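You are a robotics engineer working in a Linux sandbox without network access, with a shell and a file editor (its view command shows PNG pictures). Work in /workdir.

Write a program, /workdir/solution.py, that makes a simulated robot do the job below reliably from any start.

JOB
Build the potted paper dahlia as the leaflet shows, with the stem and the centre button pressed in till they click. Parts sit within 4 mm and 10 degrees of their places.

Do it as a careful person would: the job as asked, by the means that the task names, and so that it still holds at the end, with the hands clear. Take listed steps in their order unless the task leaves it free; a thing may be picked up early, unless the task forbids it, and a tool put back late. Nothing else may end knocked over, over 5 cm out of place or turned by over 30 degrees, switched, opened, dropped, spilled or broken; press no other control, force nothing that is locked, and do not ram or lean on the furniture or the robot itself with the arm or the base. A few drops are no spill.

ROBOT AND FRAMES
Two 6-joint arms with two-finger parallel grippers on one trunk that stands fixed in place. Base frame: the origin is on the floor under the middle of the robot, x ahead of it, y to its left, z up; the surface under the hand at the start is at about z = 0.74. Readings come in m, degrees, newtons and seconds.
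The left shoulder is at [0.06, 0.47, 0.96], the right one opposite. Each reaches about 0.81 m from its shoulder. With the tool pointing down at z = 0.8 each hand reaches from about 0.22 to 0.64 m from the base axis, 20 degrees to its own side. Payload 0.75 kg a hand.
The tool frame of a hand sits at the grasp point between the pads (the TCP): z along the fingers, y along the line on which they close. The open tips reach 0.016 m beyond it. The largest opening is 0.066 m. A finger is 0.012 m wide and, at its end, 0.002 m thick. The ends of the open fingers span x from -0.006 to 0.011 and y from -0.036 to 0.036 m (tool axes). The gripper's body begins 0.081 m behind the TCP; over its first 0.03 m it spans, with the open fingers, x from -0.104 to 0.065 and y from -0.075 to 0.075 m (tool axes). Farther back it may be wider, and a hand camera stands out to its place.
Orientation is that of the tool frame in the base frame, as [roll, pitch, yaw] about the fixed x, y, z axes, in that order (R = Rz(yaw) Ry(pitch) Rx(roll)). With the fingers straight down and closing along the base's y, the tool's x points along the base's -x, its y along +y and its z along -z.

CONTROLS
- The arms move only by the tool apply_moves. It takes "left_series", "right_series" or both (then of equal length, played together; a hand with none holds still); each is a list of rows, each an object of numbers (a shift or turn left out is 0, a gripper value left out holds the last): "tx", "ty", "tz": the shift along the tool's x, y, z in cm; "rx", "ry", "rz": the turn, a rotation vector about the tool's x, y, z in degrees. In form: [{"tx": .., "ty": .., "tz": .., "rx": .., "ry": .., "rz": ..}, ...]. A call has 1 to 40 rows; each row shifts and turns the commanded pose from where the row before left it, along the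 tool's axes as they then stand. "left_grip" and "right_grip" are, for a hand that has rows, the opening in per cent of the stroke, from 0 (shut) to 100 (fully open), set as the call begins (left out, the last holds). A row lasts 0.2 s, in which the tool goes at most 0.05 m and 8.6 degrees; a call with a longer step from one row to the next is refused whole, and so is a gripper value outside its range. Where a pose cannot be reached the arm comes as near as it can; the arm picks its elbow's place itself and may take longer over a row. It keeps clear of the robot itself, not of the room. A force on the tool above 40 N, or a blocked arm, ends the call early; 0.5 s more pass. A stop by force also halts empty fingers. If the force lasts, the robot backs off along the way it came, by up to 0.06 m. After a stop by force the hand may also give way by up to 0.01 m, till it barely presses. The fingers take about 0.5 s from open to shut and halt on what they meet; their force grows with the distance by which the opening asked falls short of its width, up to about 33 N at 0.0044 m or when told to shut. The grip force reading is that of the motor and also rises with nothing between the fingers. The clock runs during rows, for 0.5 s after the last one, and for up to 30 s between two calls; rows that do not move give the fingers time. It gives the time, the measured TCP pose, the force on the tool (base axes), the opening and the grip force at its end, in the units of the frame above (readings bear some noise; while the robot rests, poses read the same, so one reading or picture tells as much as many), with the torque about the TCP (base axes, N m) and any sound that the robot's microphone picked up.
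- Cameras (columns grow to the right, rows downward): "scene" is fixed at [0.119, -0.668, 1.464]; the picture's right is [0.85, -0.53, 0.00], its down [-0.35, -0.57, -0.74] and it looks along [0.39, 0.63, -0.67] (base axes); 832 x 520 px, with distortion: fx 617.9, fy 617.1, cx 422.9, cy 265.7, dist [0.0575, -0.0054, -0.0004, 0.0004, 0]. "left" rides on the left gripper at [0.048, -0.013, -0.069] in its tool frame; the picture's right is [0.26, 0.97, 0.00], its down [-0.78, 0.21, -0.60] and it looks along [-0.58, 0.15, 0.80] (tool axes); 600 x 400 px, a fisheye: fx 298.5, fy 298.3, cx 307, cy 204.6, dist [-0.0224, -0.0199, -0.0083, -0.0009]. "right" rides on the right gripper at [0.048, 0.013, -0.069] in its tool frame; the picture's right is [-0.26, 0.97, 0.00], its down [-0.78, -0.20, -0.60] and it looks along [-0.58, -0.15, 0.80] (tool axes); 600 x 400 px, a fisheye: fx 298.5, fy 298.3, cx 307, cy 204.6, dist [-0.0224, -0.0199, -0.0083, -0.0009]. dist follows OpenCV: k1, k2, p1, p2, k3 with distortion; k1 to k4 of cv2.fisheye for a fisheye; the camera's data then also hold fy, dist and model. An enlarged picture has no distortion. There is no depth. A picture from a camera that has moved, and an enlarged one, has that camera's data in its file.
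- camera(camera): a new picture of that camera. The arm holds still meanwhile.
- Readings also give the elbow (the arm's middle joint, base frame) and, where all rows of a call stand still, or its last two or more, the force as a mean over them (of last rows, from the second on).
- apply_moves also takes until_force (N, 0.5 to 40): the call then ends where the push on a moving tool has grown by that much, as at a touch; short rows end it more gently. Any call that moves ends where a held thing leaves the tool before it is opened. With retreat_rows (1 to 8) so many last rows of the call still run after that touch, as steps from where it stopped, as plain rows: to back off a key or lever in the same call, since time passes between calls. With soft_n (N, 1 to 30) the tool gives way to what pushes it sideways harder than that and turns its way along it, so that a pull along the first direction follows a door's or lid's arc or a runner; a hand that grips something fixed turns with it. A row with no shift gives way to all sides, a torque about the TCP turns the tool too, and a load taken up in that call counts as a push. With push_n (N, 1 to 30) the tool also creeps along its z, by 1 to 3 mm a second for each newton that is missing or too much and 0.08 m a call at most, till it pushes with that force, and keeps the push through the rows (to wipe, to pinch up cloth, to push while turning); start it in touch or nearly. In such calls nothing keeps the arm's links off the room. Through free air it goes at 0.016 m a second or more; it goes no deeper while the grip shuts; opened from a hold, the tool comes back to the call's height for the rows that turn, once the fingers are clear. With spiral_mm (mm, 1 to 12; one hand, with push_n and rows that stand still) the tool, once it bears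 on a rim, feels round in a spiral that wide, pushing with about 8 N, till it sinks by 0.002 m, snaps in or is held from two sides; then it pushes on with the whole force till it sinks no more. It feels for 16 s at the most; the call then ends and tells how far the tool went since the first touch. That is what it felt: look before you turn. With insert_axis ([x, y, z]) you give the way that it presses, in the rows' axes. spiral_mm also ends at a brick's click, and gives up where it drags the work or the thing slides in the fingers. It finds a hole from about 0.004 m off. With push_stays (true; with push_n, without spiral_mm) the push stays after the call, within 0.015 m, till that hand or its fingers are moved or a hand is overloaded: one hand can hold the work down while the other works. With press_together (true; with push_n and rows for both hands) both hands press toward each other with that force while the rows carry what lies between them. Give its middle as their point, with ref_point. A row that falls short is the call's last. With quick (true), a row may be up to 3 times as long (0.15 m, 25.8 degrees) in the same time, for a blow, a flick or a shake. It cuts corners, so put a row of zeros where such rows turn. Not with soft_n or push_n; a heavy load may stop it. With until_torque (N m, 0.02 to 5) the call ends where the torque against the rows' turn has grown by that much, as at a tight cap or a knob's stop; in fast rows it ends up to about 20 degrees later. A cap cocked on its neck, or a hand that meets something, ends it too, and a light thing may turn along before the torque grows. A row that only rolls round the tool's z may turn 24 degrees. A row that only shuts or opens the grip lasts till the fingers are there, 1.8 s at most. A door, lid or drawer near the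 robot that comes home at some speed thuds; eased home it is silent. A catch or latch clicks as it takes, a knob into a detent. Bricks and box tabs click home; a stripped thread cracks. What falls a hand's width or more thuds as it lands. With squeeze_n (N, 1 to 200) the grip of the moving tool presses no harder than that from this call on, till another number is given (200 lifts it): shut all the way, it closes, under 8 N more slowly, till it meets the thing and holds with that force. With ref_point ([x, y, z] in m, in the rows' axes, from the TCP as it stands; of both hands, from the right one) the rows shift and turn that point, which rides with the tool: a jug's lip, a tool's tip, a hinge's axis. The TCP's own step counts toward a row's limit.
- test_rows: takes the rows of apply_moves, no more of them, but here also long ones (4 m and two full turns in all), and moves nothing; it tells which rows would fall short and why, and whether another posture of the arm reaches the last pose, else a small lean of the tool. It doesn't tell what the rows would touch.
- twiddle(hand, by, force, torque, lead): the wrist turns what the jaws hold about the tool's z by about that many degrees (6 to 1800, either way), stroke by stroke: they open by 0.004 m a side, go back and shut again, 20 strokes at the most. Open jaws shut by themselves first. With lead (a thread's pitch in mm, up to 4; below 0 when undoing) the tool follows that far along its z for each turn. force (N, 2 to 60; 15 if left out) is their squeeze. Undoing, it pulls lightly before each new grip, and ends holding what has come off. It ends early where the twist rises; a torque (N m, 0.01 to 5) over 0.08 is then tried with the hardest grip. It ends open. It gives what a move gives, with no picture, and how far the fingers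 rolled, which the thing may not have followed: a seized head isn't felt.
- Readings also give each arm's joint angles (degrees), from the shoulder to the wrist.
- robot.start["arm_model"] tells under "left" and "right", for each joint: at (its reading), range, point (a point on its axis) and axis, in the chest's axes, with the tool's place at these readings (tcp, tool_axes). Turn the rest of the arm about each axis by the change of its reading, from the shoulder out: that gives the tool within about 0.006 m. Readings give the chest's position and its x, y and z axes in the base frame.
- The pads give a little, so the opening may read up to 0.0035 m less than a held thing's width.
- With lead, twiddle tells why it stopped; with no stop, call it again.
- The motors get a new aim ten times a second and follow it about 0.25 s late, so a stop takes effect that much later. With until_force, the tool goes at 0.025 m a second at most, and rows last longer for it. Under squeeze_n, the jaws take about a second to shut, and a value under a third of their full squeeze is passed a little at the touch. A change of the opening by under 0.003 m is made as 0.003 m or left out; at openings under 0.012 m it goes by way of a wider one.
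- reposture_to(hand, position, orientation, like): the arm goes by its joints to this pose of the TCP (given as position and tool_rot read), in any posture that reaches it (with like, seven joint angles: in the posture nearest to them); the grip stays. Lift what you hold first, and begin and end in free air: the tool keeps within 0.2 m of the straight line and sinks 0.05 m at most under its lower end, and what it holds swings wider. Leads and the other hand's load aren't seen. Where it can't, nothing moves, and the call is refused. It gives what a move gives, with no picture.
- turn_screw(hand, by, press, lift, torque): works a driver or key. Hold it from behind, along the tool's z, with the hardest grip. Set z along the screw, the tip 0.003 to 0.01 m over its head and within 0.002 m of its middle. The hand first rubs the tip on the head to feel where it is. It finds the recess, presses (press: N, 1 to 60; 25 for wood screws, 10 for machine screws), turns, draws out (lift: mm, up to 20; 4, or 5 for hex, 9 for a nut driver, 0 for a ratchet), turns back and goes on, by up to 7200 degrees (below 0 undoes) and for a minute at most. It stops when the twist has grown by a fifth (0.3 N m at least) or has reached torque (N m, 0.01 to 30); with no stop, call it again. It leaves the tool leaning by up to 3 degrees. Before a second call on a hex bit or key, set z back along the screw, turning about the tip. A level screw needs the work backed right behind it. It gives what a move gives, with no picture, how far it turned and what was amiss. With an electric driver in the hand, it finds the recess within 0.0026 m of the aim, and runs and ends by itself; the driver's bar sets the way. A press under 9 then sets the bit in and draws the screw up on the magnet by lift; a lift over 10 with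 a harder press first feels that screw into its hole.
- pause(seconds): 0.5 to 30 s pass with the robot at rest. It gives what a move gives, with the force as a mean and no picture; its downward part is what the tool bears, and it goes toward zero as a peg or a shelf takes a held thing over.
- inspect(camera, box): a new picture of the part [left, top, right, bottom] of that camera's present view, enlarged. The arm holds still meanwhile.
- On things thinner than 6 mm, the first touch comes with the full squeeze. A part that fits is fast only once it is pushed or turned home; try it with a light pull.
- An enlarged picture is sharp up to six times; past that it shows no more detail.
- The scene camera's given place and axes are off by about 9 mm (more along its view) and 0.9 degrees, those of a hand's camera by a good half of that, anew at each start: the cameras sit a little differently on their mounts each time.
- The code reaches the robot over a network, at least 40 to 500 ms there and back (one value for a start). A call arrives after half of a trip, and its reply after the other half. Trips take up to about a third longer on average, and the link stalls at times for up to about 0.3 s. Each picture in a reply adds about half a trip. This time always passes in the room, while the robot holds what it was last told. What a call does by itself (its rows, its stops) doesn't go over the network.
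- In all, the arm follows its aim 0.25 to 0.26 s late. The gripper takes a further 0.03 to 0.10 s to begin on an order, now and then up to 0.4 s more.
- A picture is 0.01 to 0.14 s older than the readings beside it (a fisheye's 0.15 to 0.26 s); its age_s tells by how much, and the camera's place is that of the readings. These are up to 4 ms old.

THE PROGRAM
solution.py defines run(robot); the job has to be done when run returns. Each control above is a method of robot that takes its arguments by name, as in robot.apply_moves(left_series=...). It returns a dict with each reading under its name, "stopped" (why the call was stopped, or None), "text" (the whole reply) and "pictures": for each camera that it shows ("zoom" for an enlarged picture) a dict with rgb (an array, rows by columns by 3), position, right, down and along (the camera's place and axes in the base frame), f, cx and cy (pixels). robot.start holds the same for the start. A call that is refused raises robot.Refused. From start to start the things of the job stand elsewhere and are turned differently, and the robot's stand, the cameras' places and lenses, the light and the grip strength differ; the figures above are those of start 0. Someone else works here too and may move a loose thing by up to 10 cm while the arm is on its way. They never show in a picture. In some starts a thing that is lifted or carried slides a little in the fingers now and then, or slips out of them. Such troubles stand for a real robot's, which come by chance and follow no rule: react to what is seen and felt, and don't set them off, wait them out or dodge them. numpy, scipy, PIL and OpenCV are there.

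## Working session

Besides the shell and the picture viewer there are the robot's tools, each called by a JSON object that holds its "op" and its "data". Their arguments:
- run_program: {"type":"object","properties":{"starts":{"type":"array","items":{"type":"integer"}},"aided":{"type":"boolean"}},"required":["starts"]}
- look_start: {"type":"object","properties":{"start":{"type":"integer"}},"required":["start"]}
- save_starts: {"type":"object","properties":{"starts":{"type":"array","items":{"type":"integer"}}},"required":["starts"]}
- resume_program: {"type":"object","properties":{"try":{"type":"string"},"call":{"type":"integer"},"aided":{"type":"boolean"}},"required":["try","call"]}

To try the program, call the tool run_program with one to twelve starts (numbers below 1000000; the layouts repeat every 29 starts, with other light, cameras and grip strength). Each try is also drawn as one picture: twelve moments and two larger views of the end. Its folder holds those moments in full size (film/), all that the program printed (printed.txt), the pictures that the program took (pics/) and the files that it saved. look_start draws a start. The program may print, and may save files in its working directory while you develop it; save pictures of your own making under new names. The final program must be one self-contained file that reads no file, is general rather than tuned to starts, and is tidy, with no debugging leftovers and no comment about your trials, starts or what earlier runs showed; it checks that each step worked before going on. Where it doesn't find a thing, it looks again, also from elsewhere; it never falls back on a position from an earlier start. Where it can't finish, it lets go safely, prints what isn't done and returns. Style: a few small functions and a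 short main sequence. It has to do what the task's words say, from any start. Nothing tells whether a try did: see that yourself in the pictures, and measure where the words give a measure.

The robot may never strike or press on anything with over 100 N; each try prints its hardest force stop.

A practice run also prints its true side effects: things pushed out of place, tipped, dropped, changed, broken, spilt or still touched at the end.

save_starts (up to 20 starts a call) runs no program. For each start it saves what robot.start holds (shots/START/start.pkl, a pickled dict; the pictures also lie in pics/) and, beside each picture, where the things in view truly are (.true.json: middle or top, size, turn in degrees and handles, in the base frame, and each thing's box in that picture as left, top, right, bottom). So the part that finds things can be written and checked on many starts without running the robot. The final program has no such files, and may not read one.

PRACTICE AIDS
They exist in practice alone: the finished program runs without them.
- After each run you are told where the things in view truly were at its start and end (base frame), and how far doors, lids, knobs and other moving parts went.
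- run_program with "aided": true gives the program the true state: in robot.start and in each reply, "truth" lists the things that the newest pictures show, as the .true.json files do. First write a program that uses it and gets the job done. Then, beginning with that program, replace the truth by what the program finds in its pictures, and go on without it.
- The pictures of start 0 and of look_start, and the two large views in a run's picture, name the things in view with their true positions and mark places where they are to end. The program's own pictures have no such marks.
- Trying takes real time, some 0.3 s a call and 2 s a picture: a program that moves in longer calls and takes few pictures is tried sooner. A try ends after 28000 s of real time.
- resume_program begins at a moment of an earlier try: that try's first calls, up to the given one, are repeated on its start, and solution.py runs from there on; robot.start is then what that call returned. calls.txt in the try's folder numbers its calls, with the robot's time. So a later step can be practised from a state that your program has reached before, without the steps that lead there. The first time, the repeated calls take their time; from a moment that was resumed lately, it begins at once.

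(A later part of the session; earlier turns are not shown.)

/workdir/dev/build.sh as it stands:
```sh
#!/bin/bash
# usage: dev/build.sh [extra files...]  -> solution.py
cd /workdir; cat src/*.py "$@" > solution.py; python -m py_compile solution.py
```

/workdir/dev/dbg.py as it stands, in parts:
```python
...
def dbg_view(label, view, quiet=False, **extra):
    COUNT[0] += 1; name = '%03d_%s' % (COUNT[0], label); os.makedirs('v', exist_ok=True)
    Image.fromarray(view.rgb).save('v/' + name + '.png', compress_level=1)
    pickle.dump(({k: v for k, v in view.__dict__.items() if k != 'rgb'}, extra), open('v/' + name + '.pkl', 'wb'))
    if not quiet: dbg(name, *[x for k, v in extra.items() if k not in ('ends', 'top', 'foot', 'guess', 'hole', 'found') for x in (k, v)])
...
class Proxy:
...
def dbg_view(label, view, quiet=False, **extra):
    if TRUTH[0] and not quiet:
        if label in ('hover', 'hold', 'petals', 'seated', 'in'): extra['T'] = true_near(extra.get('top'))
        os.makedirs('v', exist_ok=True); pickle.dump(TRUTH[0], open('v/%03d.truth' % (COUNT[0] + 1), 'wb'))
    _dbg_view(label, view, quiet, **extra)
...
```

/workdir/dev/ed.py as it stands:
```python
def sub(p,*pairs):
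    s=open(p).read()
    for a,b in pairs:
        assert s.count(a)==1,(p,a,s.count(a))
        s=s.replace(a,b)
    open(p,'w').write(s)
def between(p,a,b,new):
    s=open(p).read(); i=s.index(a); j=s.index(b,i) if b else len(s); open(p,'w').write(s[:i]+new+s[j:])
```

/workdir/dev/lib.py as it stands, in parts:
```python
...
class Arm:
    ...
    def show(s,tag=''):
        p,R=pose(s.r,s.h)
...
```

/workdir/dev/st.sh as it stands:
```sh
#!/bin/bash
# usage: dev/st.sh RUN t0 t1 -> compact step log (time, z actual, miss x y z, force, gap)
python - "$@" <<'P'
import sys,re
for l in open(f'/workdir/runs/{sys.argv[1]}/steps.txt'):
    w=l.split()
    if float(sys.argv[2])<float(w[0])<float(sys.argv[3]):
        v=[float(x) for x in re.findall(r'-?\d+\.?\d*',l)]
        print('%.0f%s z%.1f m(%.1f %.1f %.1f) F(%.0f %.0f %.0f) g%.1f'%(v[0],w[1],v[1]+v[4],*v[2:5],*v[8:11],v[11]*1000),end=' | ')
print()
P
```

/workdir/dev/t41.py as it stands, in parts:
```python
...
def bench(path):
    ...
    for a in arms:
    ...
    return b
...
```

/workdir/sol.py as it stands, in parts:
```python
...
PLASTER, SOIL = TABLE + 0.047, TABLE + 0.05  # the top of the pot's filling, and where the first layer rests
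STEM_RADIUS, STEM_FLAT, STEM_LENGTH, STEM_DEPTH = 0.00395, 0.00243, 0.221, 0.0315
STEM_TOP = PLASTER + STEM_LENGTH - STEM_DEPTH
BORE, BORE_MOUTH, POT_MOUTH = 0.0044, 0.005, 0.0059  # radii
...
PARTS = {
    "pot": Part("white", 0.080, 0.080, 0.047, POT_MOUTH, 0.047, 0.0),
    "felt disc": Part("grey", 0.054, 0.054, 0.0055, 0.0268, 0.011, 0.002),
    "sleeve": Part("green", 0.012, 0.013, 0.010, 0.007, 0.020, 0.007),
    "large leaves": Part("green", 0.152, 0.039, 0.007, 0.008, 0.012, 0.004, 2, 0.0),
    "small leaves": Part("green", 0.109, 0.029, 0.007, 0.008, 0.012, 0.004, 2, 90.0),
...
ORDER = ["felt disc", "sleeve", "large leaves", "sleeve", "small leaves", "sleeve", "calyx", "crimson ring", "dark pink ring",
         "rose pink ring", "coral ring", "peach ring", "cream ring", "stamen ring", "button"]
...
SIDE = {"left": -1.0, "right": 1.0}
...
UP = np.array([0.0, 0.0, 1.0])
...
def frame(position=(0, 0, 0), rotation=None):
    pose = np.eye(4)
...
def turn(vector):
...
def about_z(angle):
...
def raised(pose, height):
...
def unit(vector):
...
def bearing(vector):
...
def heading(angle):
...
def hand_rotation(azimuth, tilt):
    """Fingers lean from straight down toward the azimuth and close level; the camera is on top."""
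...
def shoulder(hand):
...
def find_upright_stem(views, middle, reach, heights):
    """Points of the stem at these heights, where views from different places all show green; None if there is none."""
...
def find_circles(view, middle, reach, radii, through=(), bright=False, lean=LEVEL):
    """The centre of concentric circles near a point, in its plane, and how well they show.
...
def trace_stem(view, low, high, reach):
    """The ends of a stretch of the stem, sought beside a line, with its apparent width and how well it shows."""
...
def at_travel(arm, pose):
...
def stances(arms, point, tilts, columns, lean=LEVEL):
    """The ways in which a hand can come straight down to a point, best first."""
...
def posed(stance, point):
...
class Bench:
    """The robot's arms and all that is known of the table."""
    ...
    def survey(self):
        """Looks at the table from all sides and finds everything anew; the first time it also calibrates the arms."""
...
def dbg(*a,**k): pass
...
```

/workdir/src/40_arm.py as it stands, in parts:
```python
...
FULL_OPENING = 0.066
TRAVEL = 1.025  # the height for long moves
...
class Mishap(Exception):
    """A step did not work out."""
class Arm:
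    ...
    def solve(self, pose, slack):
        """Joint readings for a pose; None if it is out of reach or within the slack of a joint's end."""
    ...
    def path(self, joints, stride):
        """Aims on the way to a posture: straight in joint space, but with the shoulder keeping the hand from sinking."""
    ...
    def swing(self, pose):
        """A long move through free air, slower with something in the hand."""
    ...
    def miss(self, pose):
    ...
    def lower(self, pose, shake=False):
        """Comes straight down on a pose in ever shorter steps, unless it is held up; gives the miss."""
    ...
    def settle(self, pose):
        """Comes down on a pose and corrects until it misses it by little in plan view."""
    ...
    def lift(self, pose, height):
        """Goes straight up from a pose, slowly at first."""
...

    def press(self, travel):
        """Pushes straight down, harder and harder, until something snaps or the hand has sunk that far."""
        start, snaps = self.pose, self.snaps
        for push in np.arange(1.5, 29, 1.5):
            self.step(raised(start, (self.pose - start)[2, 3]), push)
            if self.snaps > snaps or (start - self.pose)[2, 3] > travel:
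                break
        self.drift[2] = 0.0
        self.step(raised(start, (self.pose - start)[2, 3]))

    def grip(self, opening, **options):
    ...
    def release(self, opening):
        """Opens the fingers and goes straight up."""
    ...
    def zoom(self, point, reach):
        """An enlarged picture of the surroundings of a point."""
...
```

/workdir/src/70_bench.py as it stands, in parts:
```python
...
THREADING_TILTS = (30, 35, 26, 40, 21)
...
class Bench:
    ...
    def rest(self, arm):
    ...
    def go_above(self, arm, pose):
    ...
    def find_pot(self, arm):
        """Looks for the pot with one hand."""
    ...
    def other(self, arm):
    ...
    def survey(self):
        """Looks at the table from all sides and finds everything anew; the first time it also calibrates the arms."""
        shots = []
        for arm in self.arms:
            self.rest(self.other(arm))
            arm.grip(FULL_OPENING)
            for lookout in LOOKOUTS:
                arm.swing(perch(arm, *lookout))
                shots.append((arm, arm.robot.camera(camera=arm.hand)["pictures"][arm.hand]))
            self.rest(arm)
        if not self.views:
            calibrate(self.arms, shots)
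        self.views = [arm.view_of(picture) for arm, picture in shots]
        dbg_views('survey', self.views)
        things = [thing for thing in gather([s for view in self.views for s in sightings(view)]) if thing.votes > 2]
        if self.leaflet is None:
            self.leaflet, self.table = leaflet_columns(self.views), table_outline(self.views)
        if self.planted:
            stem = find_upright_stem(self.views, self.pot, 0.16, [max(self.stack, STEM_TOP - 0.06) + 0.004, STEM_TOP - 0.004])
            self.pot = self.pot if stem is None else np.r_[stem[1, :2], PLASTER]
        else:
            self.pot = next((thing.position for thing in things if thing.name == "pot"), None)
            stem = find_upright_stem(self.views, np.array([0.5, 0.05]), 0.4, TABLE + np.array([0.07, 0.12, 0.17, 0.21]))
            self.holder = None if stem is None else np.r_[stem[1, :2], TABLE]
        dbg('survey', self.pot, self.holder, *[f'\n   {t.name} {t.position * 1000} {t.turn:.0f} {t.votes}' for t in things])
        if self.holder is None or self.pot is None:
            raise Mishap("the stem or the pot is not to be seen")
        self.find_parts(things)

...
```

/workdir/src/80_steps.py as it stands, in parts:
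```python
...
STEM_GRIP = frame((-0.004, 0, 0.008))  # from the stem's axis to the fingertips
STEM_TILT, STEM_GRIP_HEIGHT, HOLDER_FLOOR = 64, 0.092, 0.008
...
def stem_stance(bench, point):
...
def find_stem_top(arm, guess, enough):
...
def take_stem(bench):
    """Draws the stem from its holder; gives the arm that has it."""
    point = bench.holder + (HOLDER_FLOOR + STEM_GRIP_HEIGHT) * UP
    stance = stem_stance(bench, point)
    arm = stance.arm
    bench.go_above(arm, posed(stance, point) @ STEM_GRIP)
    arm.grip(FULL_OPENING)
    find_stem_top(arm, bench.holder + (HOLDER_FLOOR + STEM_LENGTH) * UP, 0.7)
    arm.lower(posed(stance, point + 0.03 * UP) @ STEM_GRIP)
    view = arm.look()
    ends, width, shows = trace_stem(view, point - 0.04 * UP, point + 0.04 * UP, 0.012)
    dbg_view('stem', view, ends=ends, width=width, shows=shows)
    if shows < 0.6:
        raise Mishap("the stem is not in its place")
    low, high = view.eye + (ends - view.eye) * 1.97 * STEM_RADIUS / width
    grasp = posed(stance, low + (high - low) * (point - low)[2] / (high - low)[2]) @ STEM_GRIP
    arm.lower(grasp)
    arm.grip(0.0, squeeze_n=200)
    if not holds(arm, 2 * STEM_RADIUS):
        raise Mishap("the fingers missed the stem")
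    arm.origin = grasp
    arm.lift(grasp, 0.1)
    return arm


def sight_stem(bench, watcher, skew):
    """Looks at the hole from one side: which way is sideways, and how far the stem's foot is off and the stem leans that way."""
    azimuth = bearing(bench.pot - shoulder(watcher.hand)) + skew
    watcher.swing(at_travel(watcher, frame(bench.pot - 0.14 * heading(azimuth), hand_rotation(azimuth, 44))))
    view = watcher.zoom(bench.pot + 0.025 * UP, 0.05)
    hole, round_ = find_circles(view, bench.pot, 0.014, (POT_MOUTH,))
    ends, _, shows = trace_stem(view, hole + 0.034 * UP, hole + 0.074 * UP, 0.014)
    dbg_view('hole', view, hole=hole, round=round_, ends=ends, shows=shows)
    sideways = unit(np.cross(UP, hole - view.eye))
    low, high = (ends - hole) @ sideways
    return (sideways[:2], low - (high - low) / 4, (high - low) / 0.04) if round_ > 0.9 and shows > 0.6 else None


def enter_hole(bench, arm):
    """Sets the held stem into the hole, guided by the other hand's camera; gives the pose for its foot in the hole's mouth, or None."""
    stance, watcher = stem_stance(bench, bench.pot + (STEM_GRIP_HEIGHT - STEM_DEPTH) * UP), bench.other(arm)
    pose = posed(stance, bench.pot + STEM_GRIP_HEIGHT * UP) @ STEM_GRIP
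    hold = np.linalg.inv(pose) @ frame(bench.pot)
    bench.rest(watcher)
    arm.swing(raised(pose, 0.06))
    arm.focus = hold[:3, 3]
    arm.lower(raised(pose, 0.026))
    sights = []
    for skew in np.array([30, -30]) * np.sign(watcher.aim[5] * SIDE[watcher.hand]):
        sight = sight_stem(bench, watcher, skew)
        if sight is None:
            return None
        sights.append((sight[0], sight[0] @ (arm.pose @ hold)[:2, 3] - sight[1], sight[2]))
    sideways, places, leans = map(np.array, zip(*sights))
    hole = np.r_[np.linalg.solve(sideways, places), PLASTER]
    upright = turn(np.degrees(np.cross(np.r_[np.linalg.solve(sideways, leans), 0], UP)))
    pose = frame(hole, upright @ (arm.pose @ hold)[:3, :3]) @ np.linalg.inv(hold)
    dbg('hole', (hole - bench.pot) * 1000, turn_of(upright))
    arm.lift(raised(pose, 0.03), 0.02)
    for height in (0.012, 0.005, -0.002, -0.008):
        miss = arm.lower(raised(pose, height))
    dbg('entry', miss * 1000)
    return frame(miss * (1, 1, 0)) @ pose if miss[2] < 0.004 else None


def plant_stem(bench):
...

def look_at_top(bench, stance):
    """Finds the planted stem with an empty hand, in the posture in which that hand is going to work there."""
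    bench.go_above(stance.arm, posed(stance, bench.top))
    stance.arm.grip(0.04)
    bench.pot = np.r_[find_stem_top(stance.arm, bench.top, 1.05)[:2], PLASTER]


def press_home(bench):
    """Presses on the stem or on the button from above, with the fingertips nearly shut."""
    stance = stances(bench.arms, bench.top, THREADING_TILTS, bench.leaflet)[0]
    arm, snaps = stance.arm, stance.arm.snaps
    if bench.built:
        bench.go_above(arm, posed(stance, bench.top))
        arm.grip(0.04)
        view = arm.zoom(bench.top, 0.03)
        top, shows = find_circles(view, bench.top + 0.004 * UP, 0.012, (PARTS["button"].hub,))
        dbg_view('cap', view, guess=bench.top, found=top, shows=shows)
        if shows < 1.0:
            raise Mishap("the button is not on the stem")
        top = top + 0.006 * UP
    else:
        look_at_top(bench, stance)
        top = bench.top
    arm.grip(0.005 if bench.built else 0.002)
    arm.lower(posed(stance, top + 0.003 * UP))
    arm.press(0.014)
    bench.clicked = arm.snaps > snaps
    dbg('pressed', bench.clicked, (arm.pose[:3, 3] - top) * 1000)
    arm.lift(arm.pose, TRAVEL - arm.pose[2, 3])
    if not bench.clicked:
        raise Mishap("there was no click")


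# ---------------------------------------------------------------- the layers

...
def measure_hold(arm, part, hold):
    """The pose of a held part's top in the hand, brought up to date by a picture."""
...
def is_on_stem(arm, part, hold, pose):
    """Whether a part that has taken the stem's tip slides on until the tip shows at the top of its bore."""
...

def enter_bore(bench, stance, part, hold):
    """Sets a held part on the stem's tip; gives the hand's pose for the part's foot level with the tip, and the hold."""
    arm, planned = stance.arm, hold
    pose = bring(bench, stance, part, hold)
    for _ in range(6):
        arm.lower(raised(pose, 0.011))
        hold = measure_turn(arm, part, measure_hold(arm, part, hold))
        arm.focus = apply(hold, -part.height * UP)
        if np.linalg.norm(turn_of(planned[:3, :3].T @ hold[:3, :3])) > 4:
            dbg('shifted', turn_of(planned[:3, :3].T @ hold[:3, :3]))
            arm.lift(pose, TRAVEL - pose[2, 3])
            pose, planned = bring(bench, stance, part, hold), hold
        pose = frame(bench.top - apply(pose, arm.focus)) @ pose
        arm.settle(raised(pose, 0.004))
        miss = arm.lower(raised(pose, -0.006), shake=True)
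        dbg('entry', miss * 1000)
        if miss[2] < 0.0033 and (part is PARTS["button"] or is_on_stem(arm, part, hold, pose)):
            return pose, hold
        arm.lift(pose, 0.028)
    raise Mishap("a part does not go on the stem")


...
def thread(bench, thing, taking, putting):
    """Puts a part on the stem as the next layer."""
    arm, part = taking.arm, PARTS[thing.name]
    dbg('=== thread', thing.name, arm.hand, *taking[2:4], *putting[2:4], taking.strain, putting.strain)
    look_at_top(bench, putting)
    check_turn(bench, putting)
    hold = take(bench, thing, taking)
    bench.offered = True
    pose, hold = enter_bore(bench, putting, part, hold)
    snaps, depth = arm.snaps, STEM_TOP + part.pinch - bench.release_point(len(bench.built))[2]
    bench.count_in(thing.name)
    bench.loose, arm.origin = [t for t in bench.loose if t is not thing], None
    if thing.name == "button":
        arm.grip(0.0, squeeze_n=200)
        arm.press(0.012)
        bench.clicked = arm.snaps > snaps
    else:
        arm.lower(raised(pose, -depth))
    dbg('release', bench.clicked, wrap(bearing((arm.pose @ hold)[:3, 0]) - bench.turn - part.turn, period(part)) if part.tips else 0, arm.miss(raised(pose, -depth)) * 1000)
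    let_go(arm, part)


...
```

```bash
cd /workdir && python - <<'E'
import sys; sys.path.insert(0,'dev')
from ed import *
between('src/80_steps.py', "def sight_stem(", "def look_at_top(", '''def sight_stem(bench, watcher, skew):
    """Looks at the held stem from one side; gives the hole's place, and the normal and the distance from there of the plane
    through the eye and the stem; None if they don't show."""
    azimuth = bearing(bench.pot - shoulder(watcher.hand)) + skew
    watcher.swing(at_travel(watcher, frame(bench.pot - 0.14 * heading(azimuth), hand_rotation(azimuth, 44))))
    view = watcher.zoom(bench.pot + 0.025 * UP, 0.05)
    hole, round_ = find_circles(view, bench.pot, 0.014, (POT_MOUTH,))
    ends, _, shows = trace_stem(view, hole + 0.034 * UP, hole + 0.074 * UP, 0.014)
    dbg_view('hole', view, hole=hole, round=round_, ends=ends, shows=shows)
    normal = unit(np.cross(*(ends - view.eye)))
    return (hole, normal, normal @ (view.eye - hole)) if round_ > 0.9 and shows > 0.5 else None


def measure_stem(bench, arm, hold):
    """The pose of the stem's foot in the hand, brought up to date by the other hand's camera; None if it doesn't show above the hole."""
    watcher, foot = bench.other(arm), arm.pose @ hold
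    sights = [sight_stem(bench, watcher, skew) for skew in np.array([30, -30]) * np.sign(watcher.aim[5] * SIDE[watcher.hand])]
    if not all(sights):
        return None
    holes, normals, distances = map(np.array, zip(*sights))
    bench.pot = holes.mean(axis=0)
    low, high = (bench.pot + np.r_[np.linalg.solve(normals[:, :2], distances - normals[:, 2] * height), height]
                 for height in foot[2, 3] - PLASTER + np.array([0.0, 0.05]))
    dbg('hole', (low - foot[:3, 3]) * 1000, np.degrees(np.cross(foot[:3, 2], unit(high - low))), (holes[0] - holes[1]) * 1000)
    return np.linalg.inv(arm.pose) @ frame(low, turn(np.degrees(np.cross(foot[:3, 2], unit(high - low)))) @ foot[:3, :3])


def enter_hole(bench, arm):
    """Sets the held stem into the hole; gives the hand's pose for its foot in the hole's mouth."""
    hold = np.linalg.inv(frame(STEM_GRIP_HEIGHT * UP, hand_rotation(0, STEM_TILT)) @ STEM_GRIP)
    for _ in range(10):
        upright = about_z(stem_stance(bench, bench.pot + (STEM_GRIP_HEIGHT - STEM_DEPTH) * UP).azimuth)
        pose = frame(bench.pot, upright) @ np.linalg.inv(hold)
        bench.rest(bench.other(arm))
        arm.swing(raised(pose, 0.06))
        arm.focus = hold[:3, 3]
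        arm.lower(raised(pose, 0.026))
        seen = measure_stem(bench, arm, hold)
        if seen is not None:
            arm.origin, hold, arm.focus = arm.origin @ hold @ np.linalg.inv(seen), seen, seen[:3, 3]
            pose = frame(bench.pot, upright) @ np.linalg.inv(hold)
            arm.lift(raised(pose, 0.03), 0.02)
            arm.settle(raised(pose, 0.009))
            entered = all(arm.lower(raised(pose, -depth), shake=True)[2] < 0.003 for depth in (0.003, 0.008))
            dbg('entry', entered, arm.miss(pose) * 1000)
            if entered:
                return pose
        arm.lift(pose, 0.08)
        if seen is None:
            bench.find_pot(bench.other(arm))
    raise Mishap("the stem does not enter the hole")


def plant_stem(bench):
    arm = take_stem(bench)
    pose, snaps = enter_hole(bench, arm), arm.snaps
    bench.planted, arm.origin = True, None
    arm.lower(raised(pose, 0.005 - STEM_DEPTH))
    if arm.snaps == snaps:
        arm.press(pose[2, 3] - STEM_DEPTH - 0.007)
    bench.clicked = arm.snaps > snaps
    dbg('planted', bench.clicked, arm.miss(pose) * 1000)
    arm.release(FULL_OPENING)
    bench.rest(bench.other(arm))


''')
between('src/80_steps.py', "def press_home(", "# ---------------------------------------------------------------- the layers", '''def look_at_button(bench, stance):
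    """The top of the button that sits on the stem."""
    bench.go_above(stance.arm, posed(stance, bench.top))
    stance.arm.grip(0.04)
    view = stance.arm.zoom(bench.top, 0.03)
    rim, shows = find_circles(view, bench.top + 0.004 * UP, 0.004, (PARTS["button"].hub,))
    dbg_view('cap', view, guess=bench.top, found=rim, shows=shows, off=(rim - bench.top) * 1000)
    if shows < 1.0:
        bench.built, bench.clicked, bench.handled = ORDER[:-1], True, "button"
        raise Mishap("the button is not on the stem")
    return rim + 0.006 * UP


def press_home(bench):
    """Presses on the stem or on the button from above, with the fingertips nearly shut, till it clicks."""
    for stance in stances(bench.arms, bench.top, THREADING_TILTS, bench.leaflet)[:9:3]:
        arm, snaps = stance.arm, stance.arm.snaps
        top = look_at_button(bench, stance) if bench.built else look_at_top(bench, stance)
        arm.grip(0.005 if bench.built else 0.002)
        arm.settle(posed(stance, top + 0.005 * UP))
        arm.lower(posed(stance, top + 0.001 * UP))
        arm.press(top[2] - 0.008)
        bench.clicked = arm.snaps > snaps
        dbg('pressed', bench.clicked, (arm.pose[:3, 3] - top) * 1000)
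        arm.lift(arm.pose, TRAVEL - arm.pose[2, 3])
        if bench.clicked:
            return
    raise Mishap("there was no click")


''')
sub('src/80_steps.py', ('''    bench.pot = np.r_[find_stem_top(stance.arm, bench.top, 1.05)[:2], PLASTER]
''','''    bench.pot = np.r_[find_stem_top(stance.arm, bench.top, 1.05)[:2], PLASTER]
    return bench.top
'''),
('''    """Finds the planted stem with an empty hand''','''    """Finds the planted stem's top with an empty hand'''),
('''        arm.grip(0.0, squeeze_n=200)
        arm.press(0.012)
''','''        arm.press(pose[2, 3] - 0.014)
'''),
('''        arm.lower(raised(pose, 0.011))
        hold =''','''        arm.lower(raised(pose, 0.011))
        if part is PARTS["button"]:
            arm.grip(0.0, squeeze_n=200)
        hold ='''),
('''        if miss[2] < 0.0033 and (part is PARTS["button"] or is_on_stem(arm, part, hold, pose)):''',
 '''        if miss[2] < 0.0033 and (is_on_tip(arm, part, hold) if part is PARTS["button"] else is_on_stem(arm, part, hold, pose)):'''),
('''def enter_bore(''','''def is_on_tip(arm, part, hold):
    """Whether the button has gone down on the stem's tip rather than given way in the fingers."""
    moved = (measure_hold(arm, part, hold) - hold)[:3, 3]
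    if np.linalg.norm(moved) > 0.003:
        raise Mishap("the button has shifted in the fingers")
    return True


def enter_bore('''))
sub('src/40_arm.py', ('''    def press(self, travel):
        """Pushes straight down, harder and harder, until something snaps or the hand has sunk that far."""''','''    def press(self, floor):
        """Pushes straight down, harder and harder, until something snaps or the hand has sunk to that height."""'''),
 ("(start - self.pose)[2, 3] > travel", "self.pose[2, 3] < floor"))
sub('src/70_bench.py', ('''        if self.planted:
            stem = find_upright_stem(self.views, self.pot, 0.16, [max(self.stack, STEM_TOP - 0.06) + 0.004, STEM_TOP - 0.004])
            self.pot = self.pot if stem is None else np.r_[stem[1, :2], PLASTER]
        else:''','''        if self.planted and self.stack < STEM_TOP - 0.03:
            stem = find_upright_stem(self.views, self.pot, 0.16, [max(self.stack, STEM_TOP - 0.06) + 0.004, STEM_TOP - 0.004])
            self.pot = self.pot if stem is None else np.r_[stem[1, :2], PLASTER]
        elif not self.planted:'''))
E
grep -h ' survey ' runs/03[346]_*/out.txt | wc -l;  for d in runs/03[346]_*; do grep -h ' survey ' $d/out.txt | sed 's/  */ /g' | awk '{print $3,$4}' | uniq | tr '\n' ' ' | awk 'NF>2' | sed "s|^|${d#runs/} |"; done
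```

```text
85
033_start42 [0.48 0.07 [0.48 0.08 
034_start45 [0.45 0.12 [0.44 0.12 
034_start48 [0.37 0. [ 0.37 [0.37 0. 
036_start60 [0.5 0.09 [0.39 0.1 
036_start63 [0.34 0.1 [0.34 0.11 
036_start73 [0.49 0.08 [0.5 0.08 
```

```bash
cd /workdir && python - <<'E'
import sys; sys.path.insert(0,'dev')
from ed import *
between('src/80_steps.py', "def is_on_tip(", "def enter_bore(", "")
sub('src/80_steps.py', ('''(is_on_tip(arm, part, hold) if part is PARTS["button"] else is_on_stem(arm, part, hold, pose))''','''(part is PARTS["button"] or is_on_stem(arm, part, hold, pose))'''),
('''    pose, hold = enter_bore(bench, putting, part, hold)
''','''    pose, hold = enter_bore(bench, putting, part, hold)
    if thing.name == "button" and np.linalg.norm((measure_hold(arm, part, hold) - hold)[:3, 3]) > 0.003:
        raise Mishap("the button has given way in the fingers")
'''),
('''bench.top + 0.004 * UP, 0.004, (''','''bench.top + 0.004 * UP, 0.007, ('''),
('''bench.built, bench.clicked, bench.handled = ORDER[:-1], True, "button"''','''bench.built, bench.clicked, bench.handled, bench.offered = ORDER[:-1], True, "button", True'''))
E
cat > dev/e25.py <<'E'

# stem entry test with deliberate offsets
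OFF = [np.zeros(3)]
_measure_stem = measure_stem
def measure_stem(bench, arm, hold):
    seen = _measure_stem(bench, arm, hold)
    if seen is not None:
        seen = np.linalg.inv(arm.pose) @ frame(OFF[0]) @ arm.pose @ seen
        dbg('OFF', OFF[0] * 1000); OFF[0] = np.zeros(3)
    return seen
def run(robot):
    robot = Proxy(robot); b = Bench(robot); rng = np.random.default_rng(int(abs(robot.start['left_position'][0]) * 1e4))
    b.survey(); b.turn = 90
    arm = take_stem(b); a = rng.uniform(0, 360)
    for r, da in ((0, 0), (0.0015, 0), (0.0015, 180), (0.0025, 90)):
        OFF[0] = r * heading(a + da)
        pose = enter_hole(b, arm)
        arm.lift(pose, 0.08)
    globals()['take_stem'] = lambda bench: arm
    plant_stem(b)
    for _ in range(1):
        if not b.clicked: press_home(b)
E
dev/build.sh dev/dbg.py dev/e25.py
```

```text
(no output)
```

{"op": "run_program", "data": {"starts": [77,73,46,41,43,44], "aided": true}}

```text
start 77: the program ran to its end; ended at 1012 s after 676 calls; force stops 0; side effects: none; picture: runs/037_start77/film.png
truly, at the start (base frame, m): weighted clay pot middle [0.365, 0.005, 0.765], turned 94.0 degrees; felt soil disc middle [0.211, -0.026, 0.745], turned -91.0 degrees; stem sleeve middle [0.406, -0.163, 0.75], turned 0.0 degrees; large leaf pair middle [0.553, 0.21, 0.746], turned -84.0 degrees; stem sleeve middle [0.262, -0.073, 0.75], turned 7.0 degrees; small leaf pair middle [0.292, -0.121, 0.746], turned 1.0 degrees; stem sleeve middle [0.494, -0.073, 0.75], turned 31.0 degrees; star calyx middle [0.208, 0.066, 0.746], turned -13.0 degrees; crimson petal ring middle [0.254, 0.236, 0.745], turned -86.0 degrees; dark pink petal ring middle [0.496, -0.19, 0.746], turned -175.0 degrees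; rose pink petal ring middle [0.244, -0.252, 0.748], turned 167.0 degrees; coral petal ring middle [0.443, 0.296, 0.749], turned -109.0 degrees; peach petal ring middle [0.501, -0.006, 0.749], turned -99.0 degrees; cream petal ring middle [0.317, 0.116, 0.749], turned -114.0 degrees; stamen ring middle [0.273, -0.002, 0.745], turned 6.0 degrees; flower stem middle [0.481, 0.099, 0.858], turned 4.0 degrees
truly, at the end (base frame, m): weighted clay pot middle [0.365, 0.005, 0.765], turned 93.0 degrees; felt soil disc middle [0.211, -0.026, 0.745], turned -91.0 degrees; stem sleeve middle [0.406, -0.163, 0.75], turned 0.0 degrees; large leaf pair middle [0.553, 0.21, 0.746], turned -84.0 degrees; stem sleeve middle [0.262, -0.073, 0.75], turned 7.0 degrees; small leaf pair middle [0.292, -0.121, 0.746], turned 1.0 degrees; stem sleeve middle [0.494, -0.073, 0.75], turned 31.0 degrees; star calyx middle [0.208, 0.066, 0.746], turned -13.0 degrees; crimson petal ring middle [0.254, 0.236, 0.745], turned -86.0 degrees; dark pink petal ring middle [0.496, -0.19, 0.746], turned -175.0 degrees; rose pink petal ring middle [0.244, -0.252, 0.748], turned 167.0 degrees; coral petal ring middle [0.443, 0.296, 0.749], turned -109.0 degrees; peach petal ring middle [0.501, -0.006, 0.749], turned -99.0 degrees; cream petal ring middle [0.317, 0.116, 0.749], turned -114.0 degrees; stamen ring middle [0.273, -0.002, 0.745], turned 6.0 degrees; flower stem middle [0.365, 0.005, 0.866], turned -8.0 degrees

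start 73: the program ran to its end; ended at 494 s after 388 calls; force stops 0; side effects: none; picture: runs/037_start73/film.png
truly, at the start (base frame, m): weighted clay pot middle [0.492, 0.077, 0.765], turned -95.0 degrees; felt soil disc middle [0.448, -0.037, 0.745], turned -113.0 degrees; stem sleeve middle [0.556, 0.167, 0.75], turned -51.0 degrees; large leaf pair middle [0.633, 0.287, 0.746], turned -80.0 degrees; stem sleeve middle [0.394, 0.194, 0.75], turned -97.0 degrees; small leaf pair middle [0.464, -0.156, 0.746], turned -67.0 degrees; stem sleeve middle [0.4, 0.101, 0.75], turned 16.0 degrees; star calyx middle [0.311, 0.188, 0.746], turned -109.0 degrees; crimson petal ring middle [0.339, 0.336, 0.745], turned -90.0 degrees; dark pink petal ring middle [0.624, -0.168, 0.746], turned 28.0 degrees; rose pink petal ring middle [0.342, -0.212, 0.748], turned -5.0 degrees; coral petal ring middle [0.485, 0.308, 0.749], turned -116.0 degrees; peach petal ring middle [0.33, 0.019, 0.749], turned 90.0 degrees; cream petal ring middle [0.491, 0.174, 0.749], turned -157.0 degrees; stamen ring middle [0.535, -0.044, 0.745], turned 50.0 degrees; flower stem middle [0.64, 0.064, 0.858], turned 11.0 degrees
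truly, at the end (base frame, m): weighted clay pot middle [0.492, 0.077, 0.765], turned -95.0 degrees; felt soil disc middle [0.448, -0.037, 0.745], turned -113.0 degrees; stem sleeve middle [0.556, 0.167, 0.75], turned -51.0 degrees; large leaf pair middle [0.633, 0.287, 0.746], turned -80.0 degrees; stem sleeve middle [0.394, 0.194, 0.75], turned -97.0 degrees; small leaf pair middle [0.464, -0.156, 0.746], turned -67.0 degrees; stem sleeve middle [0.4, 0.101, 0.75], turned 16.0 degrees; star calyx middle [0.311, 0.188, 0.746], turned -109.0 degrees; crimson petal ring middle [0.339, 0.336, 0.745], turned -90.0 degrees; dark pink petal ring middle [0.624, -0.168, 0.746], turned 28.0 degrees; rose pink petal ring middle [0.342, -0.212, 0.748], turned -5.0 degrees; coral petal ring middle [0.485, 0.308, 0.749], turned -116.0 degrees; peach petal ring middle [0.33, 0.019, 0.749], turned 90.0 degrees; cream petal ring middle [0.491, 0.174, 0.749], turned -157.0 degrees; stamen ring middle [0.535, -0.044, 0.745], turned 50.0 degrees; flower stem middle [0.492, 0.077, 0.866], turned -8.0 degrees

start 46: the program ran to its end; ended at 791 s after 608 calls; force stops 0; side effects: none; picture: runs/037_start46/film.png
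truly, at the start (base frame, m): weighted clay pot middle [0.467, -0.014, 0.765], turned -108.0 degrees; felt soil disc middle [0.328, -0.032, 0.745], turned -120.0 degrees; stem sleeve middle [0.27, 0.16, 0.75], turned -38.0 degrees; large leaf pair middle [0.573, 0.226, 0.746], turned -113.0 degrees; stem sleeve middle [0.314, 0.1, 0.75], turned 8.0 degrees; small leaf pair middle [0.418, -0.169, 0.746], turned -93.0 degrees; stem sleeve middle [0.256, -0.037, 0.75], turned -72.0 degrees; star calyx middle [0.251, 0.097, 0.746], turned -55.0 degrees; crimson petal ring middle [0.324, 0.33, 0.745], turned 70.0 degrees; dark pink petal ring middle [0.537, -0.232, 0.746], turned 6.0 degrees; rose pink petal ring middle [0.316, -0.243, 0.748], turned 161.0 degrees; coral petal ring middle [0.462, 0.281, 0.749], turned 85.0 degrees; peach petal ring middle [0.591, -0.022, 0.749], turned 97.0 degrees; cream petal ring middle [0.412, 0.125, 0.749], turned 81.0 degrees; stamen ring middle [0.255, -0.078, 0.745], turned -44.0 degrees; flower stem middle [0.583, 0.091, 0.858], turned 8.0 degrees
truly, at the end (base frame, m): weighted clay pot middle [0.467, -0.014, 0.765], turned -108.0 degrees; felt soil disc middle [0.328, -0.032, 0.745], turned -120.0 degrees; stem sleeve middle [0.27, 0.16, 0.75], turned -38.0 degrees; large leaf pair middle [0.573, 0.226, 0.746], turned -113.0 degrees; stem sleeve middle [0.314, 0.1, 0.75], turned 8.0 degrees; small leaf pair middle [0.418, -0.169, 0.746], turned -93.0 degrees; stem sleeve middle [0.256, -0.037, 0.75], turned -72.0 degrees; star calyx middle [0.251, 0.097, 0.746], turned -55.0 degrees; crimson petal ring middle [0.324, 0.33, 0.745], turned 70.0 degrees; dark pink petal ring middle [0.537, -0.232, 0.746], turned 6.0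 degrees; rose pink petal ring middle [0.316, -0.243, 0.748], turned 161.0 degrees; coral petal ring middle [0.462, 0.281, 0.749], turned 85.0 degrees; peach petal ring middle [0.591, -0.022, 0.749], turned 97.0 degrees; cream petal ring middle [0.412, 0.125, 0.749], turned 81.0 degrees; stamen ring middle [0.255, -0.078, 0.745], turned -44.0 degrees; flower stem middle [0.467, -0.014, 0.866], turned -4.0 degrees

start 41: the program ran to its end; ended at 812 s after 655 calls; force stops 0; side effects: none; picture: runs/037_start41/film.png
truly, at the start (base frame, m): weighted clay pot middle [0.422, -0.032, 0.765], turned 71.0 degrees; felt soil disc middle [0.299, -0.103, 0.745], turned 16.0 degrees; stem sleeve middle [0.296, 0.067, 0.75], turned -160.0 degrees; large leaf pair middle [0.534, 0.194, 0.746], turned -83.0 degrees; stem sleeve middle [0.529, -0.078, 0.75], turned 74.0 degrees; small leaf pair middle [0.389, -0.238, 0.746], turned -73.0 degrees; stem sleeve middle [0.474, 0.053, 0.75], turned 175.0 degrees; star calyx middle [0.217, -0.053, 0.746], turned -173.0 degrees; crimson petal ring middle [0.25, 0.197, 0.745], turned -110.0 degrees; dark pink petal ring middle [0.521, -0.325, 0.746], turned 158.0 degrees; rose pink petal ring middle [0.249, -0.23, 0.748], turned 160.0 degrees; coral petal ring middle [0.395, 0.244, 0.749], turned -170.0 degrees; peach petal ring middle [0.534, -0.152, 0.749], turned 168.0 degrees; cream petal ring middle [0.408, 0.147, 0.749], turned 16.0 degrees; stamen ring middle [0.364, -0.127, 0.745], turned 11.0 degrees; flower stem middle [0.557, 0.035, 0.858], turned 16.0 degrees
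truly, at the end (base frame, m): weighted clay pot middle [0.422, -0.032, 0.765], turned 71.0 degrees; felt soil disc middle [0.299, -0.103, 0.745], turned 16.0 degrees; stem sleeve middle [0.296, 0.067, 0.75], turned -160.0 degrees; large leaf pair middle [0.534, 0.194, 0.746], turned -83.0 degrees; stem sleeve middle [0.529, -0.078, 0.75], turned 74.0 degrees; small leaf pair middle [0.389, -0.238, 0.746], turned -73.0 degrees; stem sleeve middle [0.474, 0.053, 0.75], turned 175.0 degrees; star calyx middle [0.217, -0.053, 0.746], turned -173.0 degrees; crimson petal ring middle [0.25, 0.197, 0.745], turned -110.0 degrees; dark pink petal ring middle [0.521, -0.325, 0.746], turned 158.0 degrees; rose pink petal ring middle [0.249, -0.23, 0.748], turned 160.0 degrees; coral petal ring middle [0.395, 0.244, 0.749], turned -170.0 degrees; peach petal ring middle [0.534, -0.152, 0.749], turned 168.0 degrees; cream petal ring middle [0.408, 0.147, 0.749], turned 16.0 degrees; stamen ring middle [0.364, -0.127, 0.745], turned 11.0 degrees; flower stem middle [0.422, -0.032, 0.866], turned 22.0 degrees

start 43: the program ran to its end; ended at 676 s after 444 calls; force stops 0; side effects: none; picture: runs/037_start43/film.png
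truly, at the start (base frame, m): weighted clay pot middle [0.46, -0.068, 0.765], turned -85.0 degrees; felt soil disc middle [0.329, -0.143, 0.745], turned -137.0 degrees; stem sleeve middle [0.297, -0.207, 0.75], turned 144.0 degrees; large leaf pair middle [0.583, 0.167, 0.746], turned -103.0 degrees; stem sleeve middle [0.572, 0.051, 0.75], turned -12.0 degrees; small leaf pair middle [0.413, -0.225, 0.746], turned -94.0 degrees; stem sleeve middle [0.464, -0.144, 0.75], turned -64.0 degrees; star calyx middle [0.35, 0.033, 0.746], turned -170.0 degrees; crimson petal ring middle [0.304, 0.156, 0.745], turned 15.0 degrees; dark pink petal ring middle [0.523, -0.331, 0.746], turned -160.0 degrees; rose pink petal ring middle [0.278, -0.336, 0.748], turned 95.0 degrees; coral petal ring middle [0.465, 0.167, 0.749], turned 53.0 degrees; peach petal ring middle [0.592, -0.191, 0.749], turned 42.0 degrees; cream petal ring middle [0.466, 0.054, 0.749], turned 49.0 degrees; stamen ring middle [0.49, -0.204, 0.745], turned 95.0 degrees; flower stem middle [0.584, -0.008, 0.858], turned 31.0 degrees
truly, at the end (base frame, m): weighted clay pot middle [0.46, -0.068, 0.765], turned -85.0 degrees; felt soil disc middle [0.329, -0.143, 0.745], turned -137.0 degrees; stem sleeve middle [0.297, -0.207, 0.75], turned 144.0 degrees; large leaf pair middle [0.583, 0.167, 0.746], turned -103.0 degrees; stem sleeve middle [0.572, 0.051, 0.75], turned -12.0 degrees; small leaf pair middle [0.413, -0.225, 0.746], turned -94.0 degrees; stem sleeve middle [0.464, -0.144, 0.75], turned -64.0 degrees; star calyx middle [0.35, 0.033, 0.746], turned -170.0 degrees; crimson petal ring middle [0.304, 0.156, 0.745], turned 15.0 degrees; dark pink petal ring middle [0.523, -0.331, 0.746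], turned -160.0 degrees; rose pink petal ring middle [0.278, -0.336, 0.748], turned 95.0 degrees; coral petal ring middle [0.465, 0.167, 0.749], turned 53.0 degrees; peach petal ring middle [0.592, -0.191, 0.749], turned 42.0 degrees; cream petal ring middle [0.466, 0.054, 0.749], turned 49.0 degrees; stamen ring middle [0.49, -0.204, 0.745], turned 95.0 degrees; flower stem middle [0.46, -0.068, 0.866], turned 23.0 degrees

start 44: the program ran to its end; ended at 726 s after 449 calls; force stops 0; side effects: none; picture: runs/037_start44/film.png
truly, at the start (base frame, m): weighted clay pot middle [0.492, 0.077, 0.765], turned -95.0 degrees; felt soil disc middle [0.448, -0.037, 0.745], turned -113.0 degrees; stem sleeve middle [0.556, 0.167, 0.75], turned -51.0 degrees; large leaf pair middle [0.633, 0.287, 0.746], turned -80.0 degrees; stem sleeve middle [0.394, 0.194, 0.75], turned -97.0 degrees; small leaf pair middle [0.464, -0.156, 0.746], turned -67.0 degrees; stem sleeve middle [0.4, 0.101, 0.75], turned 16.0 degrees; star calyx middle [0.311, 0.188, 0.746], turned -109.0 degrees; crimson petal ring middle [0.339, 0.336, 0.745], turned -90.0 degrees; dark pink petal ring middle [0.624, -0.168, 0.746], turned 28.0 degrees; rose pink petal ring middle [0.342, -0.212, 0.748], turned -5.0 degrees; coral petal ring middle [0.485, 0.308, 0.749], turned -116.0 degrees; peach petal ring middle [0.33, 0.019, 0.749], turned 90.0 degrees; cream petal ring middle [0.491, 0.174, 0.749], turned -157.0 degrees; stamen ring middle [0.535, -0.044, 0.745], turned 50.0 degrees; flower stem middle [0.64, 0.064, 0.858], turned 11.0 degrees
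truly, at the end (base frame, m): weighted clay pot middle [0.492, 0.077, 0.765], turned -95.0 degrees; felt soil disc middle [0.448, -0.037, 0.745], turned -113.0 degrees; stem sleeve middle [0.556, 0.167, 0.75], turned -51.0 degrees; large leaf pair middle [0.633, 0.287, 0.746], turned -80.0 degrees; stem sleeve middle [0.394, 0.194, 0.75], turned -97.0 degrees; small leaf pair middle [0.464, -0.156, 0.746], turned -67.0 degrees; stem sleeve middle [0.4, 0.101, 0.75], turned 16.0 degrees; star calyx middle [0.311, 0.188, 0.746], turned -109.0 degrees; crimson petal ring middle [0.339, 0.336, 0.745], turned -90.0 degrees; dark pink petal ring middle [0.624, -0.168, 0.746], turned 28.0 degrees; rose pink petal ring middle [0.342, -0.212, 0.748], turned -5.0 degrees; coral petal ring middle [0.485, 0.308, 0.749], turned -116.0 degrees; peach petal ring middle [0.33, 0.019, 0.749], turned 90.0 degrees; cream petal ring middle [0.491, 0.174, 0.749], turned -157.0 degrees; stamen ring middle [0.535, -0.044, 0.745], turned 50.0 degrees; flower stem middle [0.492, 0.077, 0.866], turned -9.0 degrees
```

```bash
cd /workdir; for d in runs/037_*; do echo -n "${d#runs/}: "; grep -E ' (hole|OFF|entry|planted|pressed) ' $d/out.txt | python -c "
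import sys,re
for l in sys.stdin:
    w=l.split(); v=[float(x) for x in re.findall(r'-?\d+\.?\d*',l)][1:]
    if w[1]=='hole': h='h(%.0f,%.0f|%.1f,%.1f)'%(v[0],v[1],v[3],v[4])
    elif w[1]=='OFF': o='o(%.1f,%.1f)'%tuple(v[:2]) if any(v) else ''
    elif w[1]=='entry': print(h,o,'OK' if w[2]=='True' else 'BAD@'+w[0],end='; ')
    else: print(w[1],w[2],'%.0f'%v[2],end='; ')
print()"; done
```

```text
037_start41: h(-2,-3|-1.4,0.9)  BAD@168; h(-0,6|2.6,-0.2)  OK; h(-1,-1|-0.4,0.5) o(-0.9,1.2) OK; h(-0,-0|-1.1,0.3) o(0.9,-1.2) OK; h(0,-5|-2.9,-0.3) o(-2.0,-1.5) BAD@375; h(2,8|2.2,0.3)  BAD@425; h(-3,-1|0.1,0.9)  BAD@476; h(0,3|1.2,0.1)  OK; h(-1,-2|-1.3,0.6)  BAD@582; h(1,1|-0.6,-0.5)  BAD@629; h(-3,-1|-0.5,0.4)  BAD@683; h(1,1|-1.4,-0.9)  BAD@736; h(-3,-4|-2.6,0.7)  OK; planted True -24; 
037_start43: h(3,-2|-2.7,-1.0)  OK; h(4,-2|-3.3,-2.1) o(0.1,-1.5) BAD@271; h(0,1|0.1,-1.2)  OK; h(8,-5|-4.8,-4.2) o(-0.1,1.5) BAD@396; h(-2,-3|-1.2,1.9)  OK; h(5,-8|-7.0,-3.1) o(2.5,0.1) BAD@520; h(-5,-1|-0.6,0.4)  OK; h(6,-11|-8.6,-3.2)  OK; planted True -28; 
037_start44: h(-3,4|-2.3,0.2)  OK; h(-3,6|-2.0,0.8) o(-1.3,0.7) BAD@284; h(-2,-0|0.5,0.9)  OK; h(-3,7|-2.1,0.7) o(1.3,-0.7) BAD@475; h(-6,5|2.9,1.3)  OK; h(-4,11|-0.1,0.9) o(-1.1,-2.2) OK; h(-4,7|-2.0,0.6)  OK; planted True -27; 
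037_start46: h(3,0|-0.5,0.5)  OK; h(4,1|-0.2,0.5) o(0.3,1.5) BAD@232; h(-3,-1|0.3,0.6)  BAD@282; h(0,3|0.9,-0.3)  BAD@333; h(-4,-1|0.1,0.8)  OK; h(4,0|-1.4,-0.0) o(-0.3,-1.5) BAD@439; h(-3,3|1.6,1.1)  BAD@492; h(-0,4|1.5,0.1)  OK; h(5,-0|-0.4,0.1) o(-2.4,0.5) BAD@602; h(2,2|0.8,0.3)  BAD@656; h(-3,-3|-1.0,0.2)  OK; h(5,-3|-2.5,-0.3)  OK; planted True -34; 
037_start73: h(-1,2|-2.4,0.5)  BAD@172; h(-3,5|2.4,1.2)  OK; h(-3,6|-0.3,1.5) o(1.3,0.8) OK; h(-3,8|-0.4,0.9) o(-1.3,-0.8) OK; h(-3,6|-0.5,1.1) o(-1.3,2.1) OK; h(-2,9|-0.1,1.1)  OK; planted True -28; 
037_start77: h(-2,0|-1.4,1.2)  BAD@204; h(-1,4|2.2,0.5)  BAD@260; h(-1,3|1.8,-0.2)  BAD@318; h(-1,6|2.9,0.2)  OK; h(-0,9|4.2,0.7) o(-0.8,-1.3) BAD@436; h(-1,5|1.4,0.5)  BAD@498; h(-4,1|1.5,0.8)  OK; h(1,11|4.8,0.3) o(0.8,1.3) BAD@622; h(-5,-3|-0.2,0.8)  OK; h(1,8|2.8,0.2) o(2.1,-1.4) BAD@748; h(-6,-1|-0.5,0.5)  OK; h(1,4|0.2,0.1)  BAD@871; h(-5,0|0.7,1.6)  OK; planted False -40; pressed True -1; 
```

```bash
cd /workdir && dev/st.sh 037_start41 153 169; echo; dev/st.sh 037_start77 187 205; echo; dev/st.sh 037_start46 268 283; echo; dev/st.sh 037_start41 570 583;  grep -h ' hole ' runs/037_start41/out.txt runs/037_start77/out.txt runs/037_start46/out.txt | sed 's/.*\] \[//' | sed 's/  */ /g' | tr '\n' ';' | cut -c1-700
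```

```text
154l z883.2 m(-0.0 -0.6 0.6) F(-0 0 0) g6.4 | 155l z881.1 m(0.2 -0.2 0.2) F(2 -2 1) g6.4 | 156l z879.1 m(-1.2 0.0 -0.1) F(-0 0 1) g6.4 | 158l z877.2 m(-1.4 0.0 -0.2) F(-1 2 2) g6.4 | 159l z877.0 m(-0.8 -0.4 -0.4) F(1 0 2) g6.4 | 160l z876.3 m(-1.1 -0.1 -1.1) F(-1 1 1) g6.4 | 161l z875.9 m(-2.2 0.1 -1.5) F(-1 0 2) g6.4 | 162l z875.7 m(-1.6 0.8 -1.7) F(-2 1 3) g6.4 | 164l z875.5 m(-0.6 -1.2 3.2) F(-4 4 4) g6.4 | 165l z875.7 m(0.4 -2.2 5.7) F(-3 3 5) g6.4 | 166l z875.5 m(0.3 -4.0 7.2) F(-2 2 8) g6.4 | 167l z875.5 m(1.2 -4.9 8.8) F(-2 1 8) g6.4 | 168l z875.4 m(0.7 -7.0 10.0) F(0 -1 10) g6.4 | 

187l z885.7 m(-0.0 -0.2 -0.4) F(1 -1 2) g6.6 | 189l z882.5 m(-0.8 0.3 -0.9) F(1 -1 1) g6.6 | 190l z881.2 m(-0.8 -0.2 -0.5) F(0 -0 2) g6.6 | 192l z879.9 m(-0.3 -0.4 -0.1) F(0 0 2) g6.6 | 193l z876.7 m(-1.7 0.5 -1.3) F(-1 2 2) g6.6 | 194l z875.9 m(-2.3 0.8 -2.1) F(-2 3 2) g6.6 | 196l z875.4 m(-2.8 1.1 -2.6) F(-3 3 1) g6.6 | 197l z875.0 m(-2.7 1.5 -3.0) F(-2 2 0) g6.6 | 199l z875.2 m(-2.7 1.4 -2.8) F(-4 3 1) g6.6 | 200l z874.7 m(-0.4 -1.5 2.6) F(-3 1 2) g6.6 | 202l z874.9 m(0.3 -2.7 4.8) F(-0 1 3) g6.6 | 203l z874.8 m(0.7 -4.0 6.4) F(-2 1 6) g6.6 | 204l z874.6 m(1.8 -4.9 8.6) F(-2 1 9) g6.6 | 

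269l z893.4 m(0.9 -0.3 2.3) F(2 -1 2) g6.6 | 270l z887.1 m(1.2 -0.1 1.9) F(-0 -0 1) g6.6 | 271l z882.3 m(-0.1 0.0 0.8) F(-0 0 0) g6.6 | 272l z879.0 m(-0.7 0.6 0.1) F(-1 -0 2) g6.6 | 274l z876.6 m(-0.6 0.3 -0.7) F(-2 1 0) g6.6 | 275l z874.7 m(-0.6 0.6 -0.8) F(-0 0 2) g6.6 | 276l z874.1 m(0.1 0.3 0.4) F(-1 1 4) g6.6 | 277l z873.9 m(1.0 -1.0 3.9) F(-2 3 6) g6.6 | 278l z873.7 m(1.5 -3.4 6.5) F(-2 1 7) g6.6 | 280l z873.7 m(1.7 -3.7 8.3) F(-1 1 10) g6.6 | 281l z873.6 m(2.9 -5.4 9.9) F(-0 -1 8) g6.6 | 282l z873.4 m(1.0 -6.5 11.7) F(-0 -2 12) g6.8 | 

571l z876.0 m(-1.4 1.0 -0.8) F(-2 2 1) g6.7 | 572l z874.6 m(-1.4 1.0 -2.2) F(-2 2 1) g6.7 | 573l z874.3 m(-1.5 1.6 -2.5) F(-3 3 0) g6.7 | 574l z874.8 m(-0.9 1.1 -2.0) F(-3 3 1) g6.7 | 576l z875.4 m(-0.4 1.2 -1.4) F(-3 3 2) g6.7 | 577l z874.1 m(1.5 -1.3 2.2) F(-2 2 2) g6.7 | 578l z871.2 m(0.5 -1.3 1.6) F(-2 2 2) g6.7 | 579l z871.6 m(1.5 -2.8 3.7) F(-1 1 2) g6.7 | 580l z869.8 m(1.8 -2.5 3.6) F(1 -1 2) g6.7 | 582l z867.8 m(1.7 -1.9 3.0) F(0 -1 2) g6.7 | 583l z866.8 m(-0.4 0.2 -5.0) F(2 -2 -4) g6.7 | 
-1.2 -0.7 0. ];1.6 0.4 0. ];-1.7 -0.1 0. ]; 1.8 -0.1 0. ];-1.5 -0.1 0. ];2.5 1. 0. ];-1.4 -0.2 0. ];2. 0.8 0. ];-1.3 0.3 0. ];2.4 1.4 0. ];-1.7 -0.2 0. ];2.1 1.7 0. ];-1.4 -0.6 0. ];-0.3 0.6 0. ]; 0.4 -0.4 0. ];-0.8 0.5 0. ]; 0.6 -0.2 0. ];-0.9 0.6 0. ]; 0.5 -0.5 0. ];-0.4 0.7 0. ]; 0.4 -0.5 0. ];-0.3 0.3 0. ]; 0.4 -0.5 0. ];-0.5 0.8 0. ]; 0.3 -0.7 0. ];-0.3 0.7 0. ];-0.7 0.2 0. ];1.1 0.1 0. ];-1. 0. 0.]; 1.3 -0.1 0. ];-1.1 0.2 0. ];1.1 0. 0. ];-1.2 0.4 0. ]; 0.9 -0.1 0. ];-1.4 -0.1 0. ];1.1 0.2 0. ];-0.8 0.6 0. ]; 0.9 -0.4 0. ];
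```

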